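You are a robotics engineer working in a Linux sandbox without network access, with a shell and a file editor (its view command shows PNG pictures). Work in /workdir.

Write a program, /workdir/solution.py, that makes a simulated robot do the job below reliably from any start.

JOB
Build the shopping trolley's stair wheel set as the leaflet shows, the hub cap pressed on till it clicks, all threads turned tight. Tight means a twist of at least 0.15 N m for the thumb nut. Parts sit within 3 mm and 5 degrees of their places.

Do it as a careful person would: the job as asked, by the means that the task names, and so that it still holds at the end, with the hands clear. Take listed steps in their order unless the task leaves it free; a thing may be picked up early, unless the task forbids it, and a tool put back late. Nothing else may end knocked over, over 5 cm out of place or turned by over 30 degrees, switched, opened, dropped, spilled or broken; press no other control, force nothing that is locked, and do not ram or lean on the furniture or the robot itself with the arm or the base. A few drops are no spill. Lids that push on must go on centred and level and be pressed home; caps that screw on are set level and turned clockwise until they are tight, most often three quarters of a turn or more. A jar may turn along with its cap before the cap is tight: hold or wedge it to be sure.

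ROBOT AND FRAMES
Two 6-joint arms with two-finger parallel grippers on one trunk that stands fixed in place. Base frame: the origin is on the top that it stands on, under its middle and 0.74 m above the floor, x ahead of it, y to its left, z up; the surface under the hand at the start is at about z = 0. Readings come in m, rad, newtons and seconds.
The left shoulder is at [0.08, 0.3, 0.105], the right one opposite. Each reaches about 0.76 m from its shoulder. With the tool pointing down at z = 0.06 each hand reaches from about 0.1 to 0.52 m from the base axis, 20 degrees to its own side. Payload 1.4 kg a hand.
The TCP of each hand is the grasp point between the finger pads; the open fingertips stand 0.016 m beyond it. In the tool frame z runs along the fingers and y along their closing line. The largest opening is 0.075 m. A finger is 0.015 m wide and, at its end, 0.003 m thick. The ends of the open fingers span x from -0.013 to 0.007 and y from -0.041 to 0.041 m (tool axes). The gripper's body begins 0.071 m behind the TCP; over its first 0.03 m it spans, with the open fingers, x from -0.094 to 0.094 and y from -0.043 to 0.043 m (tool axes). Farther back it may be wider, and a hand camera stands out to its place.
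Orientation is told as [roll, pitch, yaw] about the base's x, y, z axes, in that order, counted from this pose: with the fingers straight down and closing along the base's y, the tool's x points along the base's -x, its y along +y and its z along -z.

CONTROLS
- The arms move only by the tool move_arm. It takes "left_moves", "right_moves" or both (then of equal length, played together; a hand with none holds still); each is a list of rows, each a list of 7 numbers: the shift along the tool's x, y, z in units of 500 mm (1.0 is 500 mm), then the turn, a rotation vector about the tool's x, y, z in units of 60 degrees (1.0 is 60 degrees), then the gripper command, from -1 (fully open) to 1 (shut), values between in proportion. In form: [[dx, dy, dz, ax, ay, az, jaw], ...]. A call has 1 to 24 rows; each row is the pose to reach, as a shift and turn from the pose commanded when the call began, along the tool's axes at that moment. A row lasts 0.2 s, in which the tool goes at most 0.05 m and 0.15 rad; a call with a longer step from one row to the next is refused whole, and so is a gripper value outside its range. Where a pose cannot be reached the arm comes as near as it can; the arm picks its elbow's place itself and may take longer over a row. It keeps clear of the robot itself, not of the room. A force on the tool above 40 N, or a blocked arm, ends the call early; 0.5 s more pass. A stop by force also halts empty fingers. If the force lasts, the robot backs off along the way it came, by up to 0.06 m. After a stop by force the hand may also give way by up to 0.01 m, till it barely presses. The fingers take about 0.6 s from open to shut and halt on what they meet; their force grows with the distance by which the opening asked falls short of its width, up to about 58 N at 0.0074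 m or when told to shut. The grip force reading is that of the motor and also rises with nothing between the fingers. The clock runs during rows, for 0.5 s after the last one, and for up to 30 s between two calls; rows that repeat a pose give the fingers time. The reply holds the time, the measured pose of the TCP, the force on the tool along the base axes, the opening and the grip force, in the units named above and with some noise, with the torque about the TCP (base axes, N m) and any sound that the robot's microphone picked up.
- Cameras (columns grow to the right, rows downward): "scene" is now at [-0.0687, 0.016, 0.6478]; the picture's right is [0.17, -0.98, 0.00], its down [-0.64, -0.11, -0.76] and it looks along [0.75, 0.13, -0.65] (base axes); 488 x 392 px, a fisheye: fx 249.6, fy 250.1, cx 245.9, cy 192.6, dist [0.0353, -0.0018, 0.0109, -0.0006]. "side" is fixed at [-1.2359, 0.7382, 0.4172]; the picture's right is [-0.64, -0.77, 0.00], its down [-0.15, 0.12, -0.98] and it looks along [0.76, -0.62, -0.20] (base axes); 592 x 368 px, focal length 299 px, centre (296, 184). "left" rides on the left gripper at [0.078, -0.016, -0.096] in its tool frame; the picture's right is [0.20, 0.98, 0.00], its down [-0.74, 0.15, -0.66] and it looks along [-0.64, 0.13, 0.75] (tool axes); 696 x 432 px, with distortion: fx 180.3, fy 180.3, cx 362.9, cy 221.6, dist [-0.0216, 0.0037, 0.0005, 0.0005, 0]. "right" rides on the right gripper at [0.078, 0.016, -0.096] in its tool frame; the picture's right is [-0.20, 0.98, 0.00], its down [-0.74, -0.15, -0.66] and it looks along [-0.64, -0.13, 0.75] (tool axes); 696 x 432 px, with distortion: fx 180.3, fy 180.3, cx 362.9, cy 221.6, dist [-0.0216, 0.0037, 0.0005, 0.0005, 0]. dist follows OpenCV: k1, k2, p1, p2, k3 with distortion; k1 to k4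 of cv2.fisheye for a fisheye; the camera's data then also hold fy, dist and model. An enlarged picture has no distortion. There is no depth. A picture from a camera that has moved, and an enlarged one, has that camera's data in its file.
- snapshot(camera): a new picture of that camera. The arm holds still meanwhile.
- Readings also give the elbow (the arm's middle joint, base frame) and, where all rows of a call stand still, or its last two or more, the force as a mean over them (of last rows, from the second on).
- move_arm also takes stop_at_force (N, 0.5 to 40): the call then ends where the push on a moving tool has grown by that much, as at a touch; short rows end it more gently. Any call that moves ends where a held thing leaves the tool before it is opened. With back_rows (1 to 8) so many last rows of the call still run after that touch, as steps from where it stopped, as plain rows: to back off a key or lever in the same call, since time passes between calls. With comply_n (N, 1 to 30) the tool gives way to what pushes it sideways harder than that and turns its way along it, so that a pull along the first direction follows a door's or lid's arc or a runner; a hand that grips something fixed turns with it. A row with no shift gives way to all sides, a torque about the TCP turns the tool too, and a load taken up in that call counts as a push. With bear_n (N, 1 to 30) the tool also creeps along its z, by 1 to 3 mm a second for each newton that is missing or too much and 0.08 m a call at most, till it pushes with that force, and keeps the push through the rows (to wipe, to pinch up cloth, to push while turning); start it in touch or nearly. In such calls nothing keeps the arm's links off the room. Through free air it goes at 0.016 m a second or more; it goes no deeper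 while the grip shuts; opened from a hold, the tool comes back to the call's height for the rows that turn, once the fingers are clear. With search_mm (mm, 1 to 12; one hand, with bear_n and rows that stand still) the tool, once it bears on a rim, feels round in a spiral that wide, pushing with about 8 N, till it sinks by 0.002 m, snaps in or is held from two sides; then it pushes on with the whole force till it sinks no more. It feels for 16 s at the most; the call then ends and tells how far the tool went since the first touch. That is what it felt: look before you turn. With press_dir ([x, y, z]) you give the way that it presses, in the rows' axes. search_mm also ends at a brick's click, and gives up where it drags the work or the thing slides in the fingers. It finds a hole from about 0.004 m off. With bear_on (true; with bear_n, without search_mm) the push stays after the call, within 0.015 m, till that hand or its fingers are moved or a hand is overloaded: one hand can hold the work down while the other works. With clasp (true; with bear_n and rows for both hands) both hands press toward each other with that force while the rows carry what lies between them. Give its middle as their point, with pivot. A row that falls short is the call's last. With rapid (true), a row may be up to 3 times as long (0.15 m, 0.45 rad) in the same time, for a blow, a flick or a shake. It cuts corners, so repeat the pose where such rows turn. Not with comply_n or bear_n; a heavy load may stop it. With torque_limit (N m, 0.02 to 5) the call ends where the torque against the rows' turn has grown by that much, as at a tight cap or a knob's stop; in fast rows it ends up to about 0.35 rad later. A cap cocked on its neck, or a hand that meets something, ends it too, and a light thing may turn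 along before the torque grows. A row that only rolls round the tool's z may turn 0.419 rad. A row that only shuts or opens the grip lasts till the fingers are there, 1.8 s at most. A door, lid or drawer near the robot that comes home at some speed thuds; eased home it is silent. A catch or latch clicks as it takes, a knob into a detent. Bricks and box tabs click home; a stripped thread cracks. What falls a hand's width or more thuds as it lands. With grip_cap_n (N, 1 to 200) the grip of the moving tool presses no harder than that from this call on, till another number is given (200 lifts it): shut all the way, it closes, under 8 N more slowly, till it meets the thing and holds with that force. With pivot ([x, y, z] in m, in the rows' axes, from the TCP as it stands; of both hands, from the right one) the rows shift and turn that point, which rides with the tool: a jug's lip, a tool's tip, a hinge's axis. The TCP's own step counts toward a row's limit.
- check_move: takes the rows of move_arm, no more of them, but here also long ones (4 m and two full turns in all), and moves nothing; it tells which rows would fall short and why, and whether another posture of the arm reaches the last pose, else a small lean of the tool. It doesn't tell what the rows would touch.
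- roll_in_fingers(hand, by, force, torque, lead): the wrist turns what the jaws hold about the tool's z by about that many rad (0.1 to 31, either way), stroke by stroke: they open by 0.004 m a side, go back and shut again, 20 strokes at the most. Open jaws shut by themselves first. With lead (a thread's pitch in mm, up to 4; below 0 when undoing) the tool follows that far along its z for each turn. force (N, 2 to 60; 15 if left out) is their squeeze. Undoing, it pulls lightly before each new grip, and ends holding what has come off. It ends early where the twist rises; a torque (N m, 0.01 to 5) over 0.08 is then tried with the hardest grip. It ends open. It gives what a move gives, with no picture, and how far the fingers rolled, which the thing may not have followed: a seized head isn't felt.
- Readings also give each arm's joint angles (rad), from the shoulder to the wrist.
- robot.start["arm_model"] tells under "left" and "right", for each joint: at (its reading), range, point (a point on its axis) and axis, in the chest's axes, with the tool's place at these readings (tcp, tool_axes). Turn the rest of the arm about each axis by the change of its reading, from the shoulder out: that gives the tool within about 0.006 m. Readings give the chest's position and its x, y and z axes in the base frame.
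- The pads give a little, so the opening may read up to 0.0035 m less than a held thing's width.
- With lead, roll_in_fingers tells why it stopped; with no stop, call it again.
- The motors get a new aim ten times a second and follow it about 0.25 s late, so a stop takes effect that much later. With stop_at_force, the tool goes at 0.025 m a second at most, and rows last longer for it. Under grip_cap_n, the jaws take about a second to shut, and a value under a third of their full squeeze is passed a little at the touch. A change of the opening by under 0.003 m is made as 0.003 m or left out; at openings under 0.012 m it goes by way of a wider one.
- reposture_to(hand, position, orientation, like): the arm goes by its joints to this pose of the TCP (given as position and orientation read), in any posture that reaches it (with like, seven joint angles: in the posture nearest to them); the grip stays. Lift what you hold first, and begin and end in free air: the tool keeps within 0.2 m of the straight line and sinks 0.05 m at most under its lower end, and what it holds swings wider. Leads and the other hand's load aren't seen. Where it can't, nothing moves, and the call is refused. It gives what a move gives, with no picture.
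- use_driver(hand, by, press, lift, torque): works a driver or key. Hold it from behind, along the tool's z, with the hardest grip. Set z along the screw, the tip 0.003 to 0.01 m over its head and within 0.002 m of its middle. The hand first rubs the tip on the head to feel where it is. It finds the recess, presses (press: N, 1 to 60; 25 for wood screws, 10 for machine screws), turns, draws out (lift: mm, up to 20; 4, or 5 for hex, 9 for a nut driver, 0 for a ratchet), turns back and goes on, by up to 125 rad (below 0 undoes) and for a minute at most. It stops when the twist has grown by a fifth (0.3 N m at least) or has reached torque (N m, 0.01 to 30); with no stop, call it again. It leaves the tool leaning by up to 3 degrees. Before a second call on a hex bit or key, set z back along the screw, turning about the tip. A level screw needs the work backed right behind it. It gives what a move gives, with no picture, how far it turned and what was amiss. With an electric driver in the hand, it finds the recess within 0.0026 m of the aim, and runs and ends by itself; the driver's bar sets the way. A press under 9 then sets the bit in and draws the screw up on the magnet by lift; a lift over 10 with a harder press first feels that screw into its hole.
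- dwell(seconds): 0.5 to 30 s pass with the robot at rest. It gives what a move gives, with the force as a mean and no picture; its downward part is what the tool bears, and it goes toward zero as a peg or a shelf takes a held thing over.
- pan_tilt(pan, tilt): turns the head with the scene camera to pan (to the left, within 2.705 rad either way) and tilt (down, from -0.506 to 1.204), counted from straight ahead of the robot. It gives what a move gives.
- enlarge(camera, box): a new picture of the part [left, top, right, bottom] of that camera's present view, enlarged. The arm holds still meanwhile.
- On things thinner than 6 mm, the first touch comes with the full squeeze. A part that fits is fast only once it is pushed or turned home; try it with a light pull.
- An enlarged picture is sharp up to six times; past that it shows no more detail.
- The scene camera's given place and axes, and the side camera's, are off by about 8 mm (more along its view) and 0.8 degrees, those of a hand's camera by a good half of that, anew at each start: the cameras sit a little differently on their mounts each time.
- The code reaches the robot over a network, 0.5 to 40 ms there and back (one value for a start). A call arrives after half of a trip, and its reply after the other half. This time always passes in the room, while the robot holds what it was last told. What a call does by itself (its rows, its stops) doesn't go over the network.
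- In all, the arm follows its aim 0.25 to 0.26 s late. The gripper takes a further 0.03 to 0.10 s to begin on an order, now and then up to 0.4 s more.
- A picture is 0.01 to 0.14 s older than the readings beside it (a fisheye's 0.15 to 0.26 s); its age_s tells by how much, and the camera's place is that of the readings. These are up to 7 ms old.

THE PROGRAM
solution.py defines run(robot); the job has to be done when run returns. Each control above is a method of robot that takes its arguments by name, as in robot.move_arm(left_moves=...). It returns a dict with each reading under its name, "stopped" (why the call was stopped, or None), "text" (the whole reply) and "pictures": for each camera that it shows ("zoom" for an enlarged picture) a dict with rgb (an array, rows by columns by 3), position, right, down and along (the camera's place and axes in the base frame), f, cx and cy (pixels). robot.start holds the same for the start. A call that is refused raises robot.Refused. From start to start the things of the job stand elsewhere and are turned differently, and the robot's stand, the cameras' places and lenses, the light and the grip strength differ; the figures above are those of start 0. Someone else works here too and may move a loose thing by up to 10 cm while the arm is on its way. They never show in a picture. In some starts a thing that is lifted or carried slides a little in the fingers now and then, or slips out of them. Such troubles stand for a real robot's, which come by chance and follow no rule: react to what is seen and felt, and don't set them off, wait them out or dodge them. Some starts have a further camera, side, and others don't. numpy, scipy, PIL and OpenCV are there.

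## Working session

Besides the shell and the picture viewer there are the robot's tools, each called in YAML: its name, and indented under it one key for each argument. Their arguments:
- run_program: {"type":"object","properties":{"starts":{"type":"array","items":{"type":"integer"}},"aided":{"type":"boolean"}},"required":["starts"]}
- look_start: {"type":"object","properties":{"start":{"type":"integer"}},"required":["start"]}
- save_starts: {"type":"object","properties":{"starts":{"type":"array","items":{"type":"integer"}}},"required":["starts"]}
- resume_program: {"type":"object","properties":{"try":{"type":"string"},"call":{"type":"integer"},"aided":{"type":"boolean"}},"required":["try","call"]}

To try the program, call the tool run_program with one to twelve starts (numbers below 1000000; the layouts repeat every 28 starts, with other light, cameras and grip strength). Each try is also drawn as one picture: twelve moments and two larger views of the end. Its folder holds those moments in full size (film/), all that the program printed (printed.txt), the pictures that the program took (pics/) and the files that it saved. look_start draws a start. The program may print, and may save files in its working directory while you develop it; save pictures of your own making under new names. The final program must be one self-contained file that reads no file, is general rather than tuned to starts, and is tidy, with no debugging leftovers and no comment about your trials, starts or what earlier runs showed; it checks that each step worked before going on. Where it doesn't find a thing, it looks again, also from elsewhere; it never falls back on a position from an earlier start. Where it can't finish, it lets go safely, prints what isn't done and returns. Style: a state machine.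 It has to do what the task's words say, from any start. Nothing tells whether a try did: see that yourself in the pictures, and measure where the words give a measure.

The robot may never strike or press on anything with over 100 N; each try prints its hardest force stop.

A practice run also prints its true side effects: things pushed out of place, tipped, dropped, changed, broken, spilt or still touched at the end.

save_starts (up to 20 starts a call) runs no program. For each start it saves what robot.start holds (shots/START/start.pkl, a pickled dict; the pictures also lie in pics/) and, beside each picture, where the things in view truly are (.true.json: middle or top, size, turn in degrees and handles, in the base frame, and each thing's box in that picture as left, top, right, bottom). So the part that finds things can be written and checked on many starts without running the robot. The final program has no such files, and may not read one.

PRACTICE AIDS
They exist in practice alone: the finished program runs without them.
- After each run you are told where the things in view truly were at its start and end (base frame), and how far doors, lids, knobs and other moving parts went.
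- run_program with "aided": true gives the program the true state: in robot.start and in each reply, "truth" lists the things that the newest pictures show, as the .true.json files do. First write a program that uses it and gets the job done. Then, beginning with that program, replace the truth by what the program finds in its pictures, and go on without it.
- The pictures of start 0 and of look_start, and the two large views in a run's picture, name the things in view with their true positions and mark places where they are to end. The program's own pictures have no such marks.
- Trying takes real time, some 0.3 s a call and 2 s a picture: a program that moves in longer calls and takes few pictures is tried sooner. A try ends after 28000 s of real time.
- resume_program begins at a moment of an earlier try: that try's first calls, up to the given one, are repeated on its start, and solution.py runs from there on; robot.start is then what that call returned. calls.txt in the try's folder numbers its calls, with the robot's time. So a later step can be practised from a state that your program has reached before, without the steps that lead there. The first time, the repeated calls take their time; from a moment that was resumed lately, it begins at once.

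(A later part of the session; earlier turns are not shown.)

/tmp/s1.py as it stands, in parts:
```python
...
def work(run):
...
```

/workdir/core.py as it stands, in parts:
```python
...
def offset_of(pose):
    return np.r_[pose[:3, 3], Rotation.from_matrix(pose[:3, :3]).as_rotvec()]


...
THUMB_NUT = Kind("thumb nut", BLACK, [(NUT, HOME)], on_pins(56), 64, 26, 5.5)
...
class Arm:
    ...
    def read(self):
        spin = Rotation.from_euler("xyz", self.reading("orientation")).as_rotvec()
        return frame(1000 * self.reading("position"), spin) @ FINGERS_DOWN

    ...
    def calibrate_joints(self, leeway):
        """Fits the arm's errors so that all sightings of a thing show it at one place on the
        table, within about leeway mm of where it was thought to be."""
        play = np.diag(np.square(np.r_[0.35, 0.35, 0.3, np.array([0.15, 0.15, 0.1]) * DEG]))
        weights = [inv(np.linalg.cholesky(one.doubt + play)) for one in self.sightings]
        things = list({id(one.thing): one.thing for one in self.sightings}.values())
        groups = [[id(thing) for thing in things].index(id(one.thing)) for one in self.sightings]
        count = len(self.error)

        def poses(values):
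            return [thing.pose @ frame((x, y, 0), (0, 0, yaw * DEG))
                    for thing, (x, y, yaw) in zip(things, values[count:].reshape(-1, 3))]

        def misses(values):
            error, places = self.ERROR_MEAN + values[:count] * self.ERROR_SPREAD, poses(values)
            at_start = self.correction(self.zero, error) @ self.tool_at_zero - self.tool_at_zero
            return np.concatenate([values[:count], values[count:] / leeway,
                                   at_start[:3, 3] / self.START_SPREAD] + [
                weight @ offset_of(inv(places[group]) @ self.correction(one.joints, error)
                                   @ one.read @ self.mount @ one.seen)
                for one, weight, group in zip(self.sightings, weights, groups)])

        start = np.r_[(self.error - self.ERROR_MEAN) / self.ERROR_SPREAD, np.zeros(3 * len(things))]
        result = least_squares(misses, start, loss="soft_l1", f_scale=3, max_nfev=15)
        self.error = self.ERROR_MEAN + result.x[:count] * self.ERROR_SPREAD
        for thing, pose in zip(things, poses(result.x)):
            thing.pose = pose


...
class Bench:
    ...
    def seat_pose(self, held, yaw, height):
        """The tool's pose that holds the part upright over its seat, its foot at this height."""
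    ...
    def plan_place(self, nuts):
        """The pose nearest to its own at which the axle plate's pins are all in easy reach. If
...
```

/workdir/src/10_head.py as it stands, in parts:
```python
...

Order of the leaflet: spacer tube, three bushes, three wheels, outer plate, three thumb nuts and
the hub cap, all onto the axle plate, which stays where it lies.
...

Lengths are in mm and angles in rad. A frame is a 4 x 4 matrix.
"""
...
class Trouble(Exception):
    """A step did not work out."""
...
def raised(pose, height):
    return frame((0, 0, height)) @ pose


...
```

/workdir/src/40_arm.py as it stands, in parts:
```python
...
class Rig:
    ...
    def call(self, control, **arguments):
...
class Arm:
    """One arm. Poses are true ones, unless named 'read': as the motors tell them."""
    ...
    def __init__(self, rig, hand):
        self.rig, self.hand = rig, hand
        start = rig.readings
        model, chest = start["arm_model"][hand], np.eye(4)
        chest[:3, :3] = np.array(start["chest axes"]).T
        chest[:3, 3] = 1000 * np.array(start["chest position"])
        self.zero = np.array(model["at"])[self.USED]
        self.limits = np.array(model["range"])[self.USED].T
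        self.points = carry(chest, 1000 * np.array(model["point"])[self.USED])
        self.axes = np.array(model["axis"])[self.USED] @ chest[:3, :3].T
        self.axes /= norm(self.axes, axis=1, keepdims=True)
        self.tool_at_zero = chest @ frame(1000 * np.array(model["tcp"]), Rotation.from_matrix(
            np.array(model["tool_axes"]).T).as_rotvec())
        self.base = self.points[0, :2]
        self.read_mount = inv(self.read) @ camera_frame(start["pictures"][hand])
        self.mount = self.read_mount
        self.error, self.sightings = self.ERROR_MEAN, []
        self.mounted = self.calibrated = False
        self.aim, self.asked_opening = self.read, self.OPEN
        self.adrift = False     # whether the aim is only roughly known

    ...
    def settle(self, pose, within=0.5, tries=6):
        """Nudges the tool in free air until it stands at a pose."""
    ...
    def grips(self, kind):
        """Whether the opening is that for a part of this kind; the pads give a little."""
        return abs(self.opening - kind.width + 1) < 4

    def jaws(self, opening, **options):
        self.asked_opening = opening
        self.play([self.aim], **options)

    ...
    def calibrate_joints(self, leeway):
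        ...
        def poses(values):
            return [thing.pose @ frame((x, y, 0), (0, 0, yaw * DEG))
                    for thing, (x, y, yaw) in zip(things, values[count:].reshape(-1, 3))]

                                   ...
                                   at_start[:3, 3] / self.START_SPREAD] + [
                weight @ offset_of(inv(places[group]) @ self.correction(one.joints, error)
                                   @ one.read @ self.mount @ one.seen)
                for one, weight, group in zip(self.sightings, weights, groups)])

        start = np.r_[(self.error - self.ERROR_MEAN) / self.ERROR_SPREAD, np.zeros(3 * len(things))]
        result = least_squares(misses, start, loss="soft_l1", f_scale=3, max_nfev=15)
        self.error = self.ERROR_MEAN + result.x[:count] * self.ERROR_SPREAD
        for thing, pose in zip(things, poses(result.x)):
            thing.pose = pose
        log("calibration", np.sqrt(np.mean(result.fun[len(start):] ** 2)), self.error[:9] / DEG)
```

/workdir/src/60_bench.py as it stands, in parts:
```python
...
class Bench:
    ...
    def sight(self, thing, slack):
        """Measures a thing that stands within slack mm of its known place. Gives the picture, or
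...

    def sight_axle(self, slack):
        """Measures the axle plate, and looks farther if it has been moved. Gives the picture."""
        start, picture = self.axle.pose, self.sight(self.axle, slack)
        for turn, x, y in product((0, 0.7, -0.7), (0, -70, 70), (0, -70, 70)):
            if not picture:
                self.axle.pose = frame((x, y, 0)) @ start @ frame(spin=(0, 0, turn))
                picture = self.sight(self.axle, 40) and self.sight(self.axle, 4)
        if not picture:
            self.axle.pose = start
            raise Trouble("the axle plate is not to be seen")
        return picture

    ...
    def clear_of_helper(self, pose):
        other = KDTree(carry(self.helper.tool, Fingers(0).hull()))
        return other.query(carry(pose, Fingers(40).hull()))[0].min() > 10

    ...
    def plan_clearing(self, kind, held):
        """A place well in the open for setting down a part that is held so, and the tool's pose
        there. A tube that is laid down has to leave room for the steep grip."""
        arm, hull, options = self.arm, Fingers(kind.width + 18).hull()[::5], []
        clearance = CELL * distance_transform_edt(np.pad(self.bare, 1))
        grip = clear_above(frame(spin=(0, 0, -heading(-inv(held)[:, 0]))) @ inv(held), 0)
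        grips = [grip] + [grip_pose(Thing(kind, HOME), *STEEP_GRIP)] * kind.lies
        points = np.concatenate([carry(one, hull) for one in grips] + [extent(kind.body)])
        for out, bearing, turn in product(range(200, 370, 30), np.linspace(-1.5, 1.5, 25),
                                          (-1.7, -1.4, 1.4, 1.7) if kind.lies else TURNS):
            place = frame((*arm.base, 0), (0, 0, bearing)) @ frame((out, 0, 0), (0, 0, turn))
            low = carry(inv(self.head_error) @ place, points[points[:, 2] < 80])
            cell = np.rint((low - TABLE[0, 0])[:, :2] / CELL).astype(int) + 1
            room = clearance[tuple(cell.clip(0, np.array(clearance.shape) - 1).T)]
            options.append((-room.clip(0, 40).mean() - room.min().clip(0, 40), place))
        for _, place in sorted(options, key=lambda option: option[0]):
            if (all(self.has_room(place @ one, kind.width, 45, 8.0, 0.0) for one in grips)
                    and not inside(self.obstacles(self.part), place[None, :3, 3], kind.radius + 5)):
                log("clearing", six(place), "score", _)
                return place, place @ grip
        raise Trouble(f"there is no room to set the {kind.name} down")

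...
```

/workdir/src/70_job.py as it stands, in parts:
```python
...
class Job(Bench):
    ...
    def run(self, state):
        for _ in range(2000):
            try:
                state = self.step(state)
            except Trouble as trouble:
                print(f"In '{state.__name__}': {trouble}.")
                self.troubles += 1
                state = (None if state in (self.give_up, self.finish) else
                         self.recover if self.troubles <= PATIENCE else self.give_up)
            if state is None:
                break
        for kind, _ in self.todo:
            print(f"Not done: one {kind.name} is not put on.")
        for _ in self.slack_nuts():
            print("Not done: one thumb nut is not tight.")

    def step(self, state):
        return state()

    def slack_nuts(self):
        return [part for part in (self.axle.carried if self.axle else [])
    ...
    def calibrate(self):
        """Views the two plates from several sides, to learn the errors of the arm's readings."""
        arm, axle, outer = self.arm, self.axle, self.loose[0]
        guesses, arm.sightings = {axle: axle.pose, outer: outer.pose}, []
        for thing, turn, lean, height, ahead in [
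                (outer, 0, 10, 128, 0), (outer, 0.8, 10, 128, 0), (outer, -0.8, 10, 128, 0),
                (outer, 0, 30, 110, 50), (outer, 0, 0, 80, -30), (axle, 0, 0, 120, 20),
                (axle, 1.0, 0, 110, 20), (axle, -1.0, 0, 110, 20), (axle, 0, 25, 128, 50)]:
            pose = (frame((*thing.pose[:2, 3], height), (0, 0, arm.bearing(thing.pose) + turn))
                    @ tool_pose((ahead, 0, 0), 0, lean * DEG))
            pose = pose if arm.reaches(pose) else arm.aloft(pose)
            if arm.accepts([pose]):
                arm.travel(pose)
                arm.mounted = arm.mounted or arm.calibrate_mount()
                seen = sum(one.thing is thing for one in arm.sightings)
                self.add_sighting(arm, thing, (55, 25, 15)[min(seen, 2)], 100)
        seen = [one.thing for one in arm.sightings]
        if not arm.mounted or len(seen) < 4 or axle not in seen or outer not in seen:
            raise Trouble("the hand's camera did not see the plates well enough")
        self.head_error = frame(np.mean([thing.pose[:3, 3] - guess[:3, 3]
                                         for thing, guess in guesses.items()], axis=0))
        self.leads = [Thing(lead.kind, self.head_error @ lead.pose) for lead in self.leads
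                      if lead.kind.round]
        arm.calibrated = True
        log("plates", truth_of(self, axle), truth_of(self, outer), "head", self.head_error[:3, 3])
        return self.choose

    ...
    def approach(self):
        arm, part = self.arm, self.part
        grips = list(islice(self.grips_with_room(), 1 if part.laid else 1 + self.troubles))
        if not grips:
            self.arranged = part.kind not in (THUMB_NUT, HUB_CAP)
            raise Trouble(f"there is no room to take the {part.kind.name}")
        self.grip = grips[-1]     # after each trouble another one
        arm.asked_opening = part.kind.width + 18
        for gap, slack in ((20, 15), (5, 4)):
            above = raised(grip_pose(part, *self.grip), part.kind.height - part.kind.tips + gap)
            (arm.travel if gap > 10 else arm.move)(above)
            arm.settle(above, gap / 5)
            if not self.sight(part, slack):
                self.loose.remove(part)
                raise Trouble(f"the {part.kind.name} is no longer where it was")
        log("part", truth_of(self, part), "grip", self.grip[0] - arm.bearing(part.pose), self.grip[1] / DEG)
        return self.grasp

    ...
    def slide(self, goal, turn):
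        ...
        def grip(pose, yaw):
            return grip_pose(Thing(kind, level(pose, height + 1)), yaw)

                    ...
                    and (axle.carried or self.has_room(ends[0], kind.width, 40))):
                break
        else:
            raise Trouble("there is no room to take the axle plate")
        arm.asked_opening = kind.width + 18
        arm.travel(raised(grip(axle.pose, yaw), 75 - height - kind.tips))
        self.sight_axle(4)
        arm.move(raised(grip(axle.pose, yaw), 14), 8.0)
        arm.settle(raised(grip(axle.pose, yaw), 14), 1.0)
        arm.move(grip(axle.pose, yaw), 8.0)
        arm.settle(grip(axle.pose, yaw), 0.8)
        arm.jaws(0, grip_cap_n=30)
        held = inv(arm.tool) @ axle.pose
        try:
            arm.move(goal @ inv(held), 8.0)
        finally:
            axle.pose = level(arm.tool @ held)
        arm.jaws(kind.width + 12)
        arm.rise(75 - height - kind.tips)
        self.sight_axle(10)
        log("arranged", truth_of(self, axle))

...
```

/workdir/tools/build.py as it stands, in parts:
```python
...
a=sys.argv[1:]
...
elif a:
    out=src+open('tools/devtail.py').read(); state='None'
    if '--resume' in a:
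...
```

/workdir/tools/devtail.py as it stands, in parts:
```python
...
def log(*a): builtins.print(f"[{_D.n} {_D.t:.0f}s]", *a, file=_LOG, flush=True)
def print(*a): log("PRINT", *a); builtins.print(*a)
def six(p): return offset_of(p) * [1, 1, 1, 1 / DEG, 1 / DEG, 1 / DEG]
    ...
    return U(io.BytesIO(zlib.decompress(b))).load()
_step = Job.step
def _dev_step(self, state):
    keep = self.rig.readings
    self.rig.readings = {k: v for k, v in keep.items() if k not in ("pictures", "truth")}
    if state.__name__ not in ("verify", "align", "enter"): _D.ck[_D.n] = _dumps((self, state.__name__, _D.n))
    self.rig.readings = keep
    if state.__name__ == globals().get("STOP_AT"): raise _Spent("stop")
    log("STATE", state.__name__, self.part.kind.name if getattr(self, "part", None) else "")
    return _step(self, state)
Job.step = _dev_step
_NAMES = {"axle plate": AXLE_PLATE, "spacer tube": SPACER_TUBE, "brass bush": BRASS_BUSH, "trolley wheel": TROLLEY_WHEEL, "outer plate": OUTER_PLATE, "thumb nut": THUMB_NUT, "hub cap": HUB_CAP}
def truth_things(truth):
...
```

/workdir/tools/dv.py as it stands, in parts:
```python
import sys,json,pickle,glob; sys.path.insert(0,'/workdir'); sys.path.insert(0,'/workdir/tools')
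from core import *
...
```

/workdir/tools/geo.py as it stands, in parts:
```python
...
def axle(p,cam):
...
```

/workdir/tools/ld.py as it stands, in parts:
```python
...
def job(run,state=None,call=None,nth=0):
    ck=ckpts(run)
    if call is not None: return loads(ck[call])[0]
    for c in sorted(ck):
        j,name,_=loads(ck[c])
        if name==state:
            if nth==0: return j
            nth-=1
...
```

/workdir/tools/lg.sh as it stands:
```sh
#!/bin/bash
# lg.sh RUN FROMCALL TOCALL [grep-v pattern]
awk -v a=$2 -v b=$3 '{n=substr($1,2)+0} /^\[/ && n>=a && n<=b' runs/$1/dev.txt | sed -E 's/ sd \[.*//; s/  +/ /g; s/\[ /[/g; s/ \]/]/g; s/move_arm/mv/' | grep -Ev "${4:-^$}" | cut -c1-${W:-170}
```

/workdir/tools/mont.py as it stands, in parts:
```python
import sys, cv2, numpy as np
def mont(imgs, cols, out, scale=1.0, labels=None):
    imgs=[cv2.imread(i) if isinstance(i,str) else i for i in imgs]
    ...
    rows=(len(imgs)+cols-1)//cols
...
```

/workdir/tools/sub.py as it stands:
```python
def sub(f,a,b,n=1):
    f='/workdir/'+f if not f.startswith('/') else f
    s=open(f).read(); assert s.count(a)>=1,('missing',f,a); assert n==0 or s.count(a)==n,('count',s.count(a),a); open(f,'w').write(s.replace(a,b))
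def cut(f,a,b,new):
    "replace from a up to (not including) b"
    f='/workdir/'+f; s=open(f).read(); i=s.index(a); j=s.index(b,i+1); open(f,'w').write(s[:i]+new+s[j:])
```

```bash
cd /workdir; R=runs/028_start86; python3 tools/mont.py /tmp/m.png 2 0.8 $R/fit051_c101.jpg $R/fit052_c101.jpg $(ls runs/029_start86/fit*.jpg | awk -F'_c' '{n=$2+0; if(n>96 && n<112) print}' | sed -n '2p;4p'); W=160 tools/lg.sh 029_start86 94 120 "foot" | head -30
```

```text
[94 124s] fit 50 sight<sight_axle match 0.88 n 315 step [0.34 0.64 0.36 -0.09 -0.11 -0.03]
[94 124s] arrange [0. 0.] 3.1234710928119933e-06
[94 124s] STATE choose 
[94 124s] STATE approach spacer tube
[96 131s] mv 18 [266.6 -220.6 88.8] F [-1.5, 5.8, -2.9] M [0.0, 0.02, -0.03] w 42.0 0.1 
[97 132s] mv 3 [269. -226.5 102.6] F [1.0, -2.6, 0.9] M [0.01, 0.05, -0.01] w 42.0 0.1 
[98 133s] mv 3 [267.7 -224.1 99.4] F [0.4, -2.4, -0.1] M [0.03, 0.01, -0.01] w 42.0 0.1 
[99 134s] mv 2 [268.5 -223.2 99.3] F [-4.0, 9.1, -3.8] M [-0.07, -0.05, 0.01] w 42.0 0.2 
[100 134s] fit 51 sight<approach match 0.69 n 63 step [-8.16 17.56 9.53 0.27 0.4 0.]
[100 134s] fit 52 sight<approach match 0.71 n 65 step [-1.16 4.19 -2.41 0.14 0.33 0.]
[101 135s] mv 3 [267.3 -220.5 79.6] F [0.1, -1.8, 1.3] M [0.04, -0.03, -0.01] w 42.0 0.1 
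[102 135s] fit 53 sight<approach match 0.42 n 32 step [4.7 -4.35 -4.27 -0.3 0.12 -0.]
[102 135s] fit 54 sight<approach match 0.76 n 60 step [1.72 -2.61 -1.97 0.61 0.49 0.]
[102 135s] part T(15,-3,-2.0|z12 y-58) grip -0.0013037187219631097 36.0
[102 135s] STATE grasp spacer tube
[103 137s] mv 5 [267.5 -222.4 61.3] F [1.3, 0.2, 0.7] M [0.01, 0.01, -0.02] w 42.0 0.1 
[104 138s] mv 2 [267.2 -220.4 55.] F [-0.5, 1.6, 0.4] M [-0.05, -0.01, 0.03] w 42.0 0.1 
[105 139s] mv 2 [266.5 -220.6 55.9] F [-0.8, 1.5, -0.9] M [0.04, -0.02, -0.02] w 42.0 0.2 
[106 140s] mv 2 [267.7 -221.8 58.6] F [-1.5, 2.0, -1.3] M [0.0, -0.02, 0.02] w 42.0 0.2 
[107 141s] mv 2 [266.9 -221.5 57.2] F [0.5, 0.2, 0.6] M [0.03, 0.01, -0.01] w 42.0 0.1 
[108 142s] mv 1 {'grip_cap_n': 50} [266.7 -220.6 55.3] F [-1.3, 2.5, 0.6] M [0.01, 0.01, 0.03] w 22.5 46.3 
[109 144s] mv 8 [267. -218.2 85.] F [-0.4, 0.8, -1.9] M [-0.07, -0.02, 0.03] w 22.5 47.0 
[110 144s] fit 55 sight_held<grasp match 0.80 n 61 step [0.08 -0.18 0.64 -0.01 1.54 -0.]
[110 144s] held [20.12 -0.17 32.84 -81.67 -120.93 27.91] moved [0.69 -0.17 0.11]
[110 144s] STATE bring spacer tube
[112 149s] mv 18 [300.4 94.2 109.9] F [1.0, -0.7, 1.3] M [0.02, 0.03, -0.01] w 22.5 47.1 
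[113 149s] fit 56 sight_held<bring match 0.81 n 61 step [0.24 -0.12 -0.04 -0.21 -0.58 0.]
[113 149s] held [19.86 -0.14 32.96 -82.41 -121.88 27.4] moved [0.01 -0.04 0.16]
[114 149s] fit 57 sight<sight_axle match 0.90 n 348 step [-1.05 0.43 -0.32 -0.2 -0.09 0.16]
[114 149s] STATE align spacer tube
```

View /tmp/m.png

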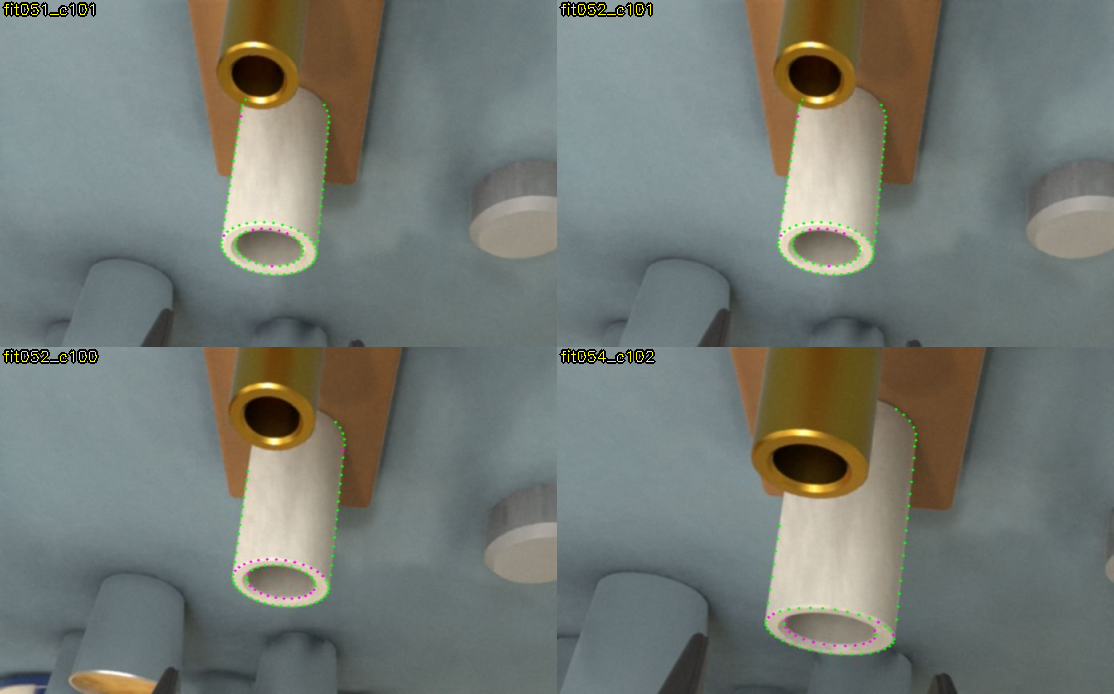

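```bash
cd /workdir; cat tools/build.py; cat > /tmp/e4.py <<'E'
import sys; sys.path.insert(0,'/workdir/tools')
from sub import *
B='src/60_bench.py'; J='src/70_job.py'; A='src/40_arm.py'; H='src/10_head.py'
cut(H,'Order of the leaflet','Lengths are in mm','''The leaflet's order: spacer tube, three bushes, three wheels, outer plate, three thumb nuts and the
hub cap, all onto the axle plate.

The head camera finds the parts. A hand's camera then calibrates its arm on them and measures, by
fitting edge models, both the part in the fingers and the place that it goes to. One arm does the
work. The other holds the set down while the nuts are tightened.

''')
sub(J,'state = self.step(state)','state = state()')
sub(J,'''    def step(self, state):
        return state()

''','')
sub(J,'''        guesses, arm.sightings = {axle: axle.pose, outer: outer.pose}, []
''','''        guesses = {axle: axle.pose, outer: outer.pose}
        arm.error, arm.sightings = Arm.ERROR_MEAN, []
''')
sub(J,'''        if not arm.mounted or len(seen) < 4 or axle not in seen or outer not in seen:
''','''        if not arm.mounted or len(seen) < 4 or len(set(seen)) < 2 or arm.misfit > 6:
''')
sub(A,'''        self.error, self.sightings = self.ERROR_MEAN, []
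''','''        self.error, self.sightings = self.ERROR_MEAN, []
        self.misfit = 0.0       # by how many standard deviations the sightings disagree
''')
sub(A,'''        for thing, pose in zip(things, poses(result.x)):''','''        self.misfit = np.sqrt(np.mean(result.fun[len(start):] ** 2))
        for thing, pose in zip(things, poses(result.x)):''')
sub(A,'np.sqrt(np.mean(result.fun[len(start):] ** 2)), self.error[:9]','self.misfit, self.error[:9]')
sub(J,'''            if not self.sight(part, slack):
                self.loose.remove(part)
''','''            if not self.sight_twice(part, slack):
                self.loose.remove(part)
''')
sub(B,'''    def sight_axle(self, slack):''','''    def sight_twice(self, thing, slack):
        """Like sight, with a second look once the arm has come to rest."""
        picture = self.sight(thing, slack)
        if not picture:
            self.rig.call("dwell", seconds=0.7)
        return picture or self.sight(thing, slack)

    def sight_axle(self, slack):''')
sub(B,'start, picture = self.axle.pose, self.sight(self.axle, slack)','start, picture = self.axle.pose, self.sight_twice(self.axle, slack)')
sub(J,'''        arm.settle(raised(grip(axle.pose, yaw), 14), 1.0)
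''','''        arm.settle(raised(grip(axle.pose, yaw), 14), 1.0)
        if not self.sight_twice(axle, 4):
            raise Trouble("the axle plate is no longer where it was")
''')
sub(J,'''        arm.jaws(0, grip_cap_n=30)
        held = inv(arm.tool) @ axle.pose
''','''        arm.jaws(0, grip_cap_n=30)
        if not arm.grips(kind):
            raise Trouble("the fingers missed the axle plate's middle")
        held = inv(arm.tool) @ axle.pose
''')
sub(B,'''log("clearing", six(place), "score", _)''','''log("clearing", six(place))''')
sub('tools/devtail.py','_step = Job.step\n','')
sub('tools/devtail.py','''    return _step(self, state)
Job.step = _dev_step
''','''    return state()
''')
E
python3 /tmp/e4.py; grep -h -A6 "arrange \[" runs/029_start*/dev.txt | head -0; grep -hE "grip_cap_n': 30" runs/029_start*/dev.txt | grep -oE "w [0-9.]+" | sort | uniq -c | sort -k3 -n | tr '\n' ' '
```

```text
"""build.py final | dev [extra.py ...] [--resume RUN CALL]"""
import sys,glob,base64,pickle,zlib,os
os.chdir('/workdir')
src=''.join(open(f).read() for f in sorted(glob.glob('src/*.py')))
open('core.py','w').write(''.join(l for l in src.splitlines(True) if not l.lstrip().startswith('log(')))
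a=sys.argv[1:]
if a and a[0]=='final': open('solution.py','w').write(''.join(l for l in src.splitlines(True) if not l.lstrip().startswith('log(')).rstrip()+'\n')
elif a:
    out=src+open('tools/devtail.py').read(); state='None'
    if '--resume' in a:
        i=a.index('--resume'); ck=pickle.load(open(a[i+1]+'/ckpt.pkl','rb')); state=repr(base64.b64encode(ck[int(a[i+2])]).decode()); a=a[:i]
    out+=f'\nRESUME={state}\n'
    for f in a[1:]: out+='\n'+open(f).read()
    open('solution.py','w').write(out)
    compile(out,'solution.py','exec')
      1 w 15.2       4 w 15.3       2 w 15.4       5 w 24.4      12 w 24.5      52 w 24.6      22 w 24.7      52 w 24.8      41 w 24.9      58 w 25.0      27 w 25.1      39 w 25.2 
```

```bash
cd /workdir; cat > /tmp/e5.py <<'E'
import sys; sys.path.insert(0,'/workdir/tools')
from sub import *
A='src/40_arm.py'
sub(A,'''        things = list({id(one.thing): one.thing for one in self.sightings}.values())
        groups = [[id(thing) for thing in things].index(id(one.thing)) for one in self.sightings]
''','''        things = list(dict.fromkeys(one.thing for one in self.sightings))
        groups = [things.index(one.thing) for one in self.sightings]
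''')
sub('tools/build.py',"out=src+open(","out=src.replace('state = state()','state = _dev_step(self, state)')+open(")
E
python3 /tmp/e5.py; python3 tools/build.py dev; cat > tools/lint.py <<'E'
import ast,sys,builtins,re
src=open(sys.argv[1]).read(); t=ast.parse(src)
names={n.id for n in ast.walk(t) if isinstance(n,ast.Name) and isinstance(n.ctx,ast.Load)}
attrs={n.attr for n in ast.walk(t) if isinstance(n,ast.Attribute) and isinstance(n.ctx,ast.Load)}
defs=set()
for n in ast.walk(t):
    if isinstance(n,(ast.Import,ast.ImportFrom)): defs|={(a.asname or a.name) for a in n.names}
    if isinstance(n,(ast.FunctionDef,ast.ClassDef)): defs.add(n.name)
    if isinstance(n,ast.Name) and isinstance(n.ctx,ast.Store): defs.add(n.id)
args={a.arg for n in ast.walk(t) if isinstance(n,ast.arguments) for a in n.args+n.kwonlyargs+[x for x in (n.vararg,n.kwarg) if x]}|{n.name for n in ast.walk(t) if isinstance(n,ast.ExceptHandler)}
print('unused',sorted(d for d in defs if d not in names|attrs and not d.startswith('_')))
print('undefined',sorted(n for n in names if n not in defs|args and not hasattr(builtins,n)))
print('attr set never read',sorted({n.attr for n in ast.walk(t) if isinstance(n,ast.Attribute) and isinstance(n.ctx,ast.Store)}-attrs))
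for f in ast.walk(t):
    if isinstance(f,ast.FunctionDef):
        st={n.id for n in ast.walk(f) if isinstance(n,ast.Name) and isinstance(n.ctx,ast.Store)}|{a.arg for a in f.args.args}
        ld={n.id for n in ast.walk(f) if isinstance(n,ast.Name) and isinstance(n.ctx,ast.Load)}
        u=st-ld-{'_','self'}
        if u: print('local unused',f.name,u)
print('long',[(i+1,len(l)) for i,l in enumerate(src.splitlines()) if len(l)>100])
E
python3 tools/lint.py core.py; python3 - <<'E'
import sys; sys.path.insert(0,'/workdir/tools')
from ld import *
from core import *
j=job('029_start85',call=802); print([j.clear_of_helper(j.seat_pose(j.held,y,54)) for y in np.linspace(*j.stroke,11)])
j=job('029_start85','arrange',nth=1); g,n=j.plan_place([p for p in j.axle.carried if p.kind is THUMB_NUT]); print(offset_of(inv(j.axle.pose)@g))
E
```

```text
unused []
undefined []
attr set never read ['__doc__']
local unused edges {'eye'}
long [(259, 101), (491, 101), (576, 102), (977, 103), (980, 101), (1144, 101), (1326, 105), (1780, 102)]
[np.False_, np.False_, np.False_, np.False_, np.True_, np.True_, np.True_, np.True_, np.True_, np.False_, np.False_]
[ -6.2 -14.8  -0.5   0.    0.    0.3]
```

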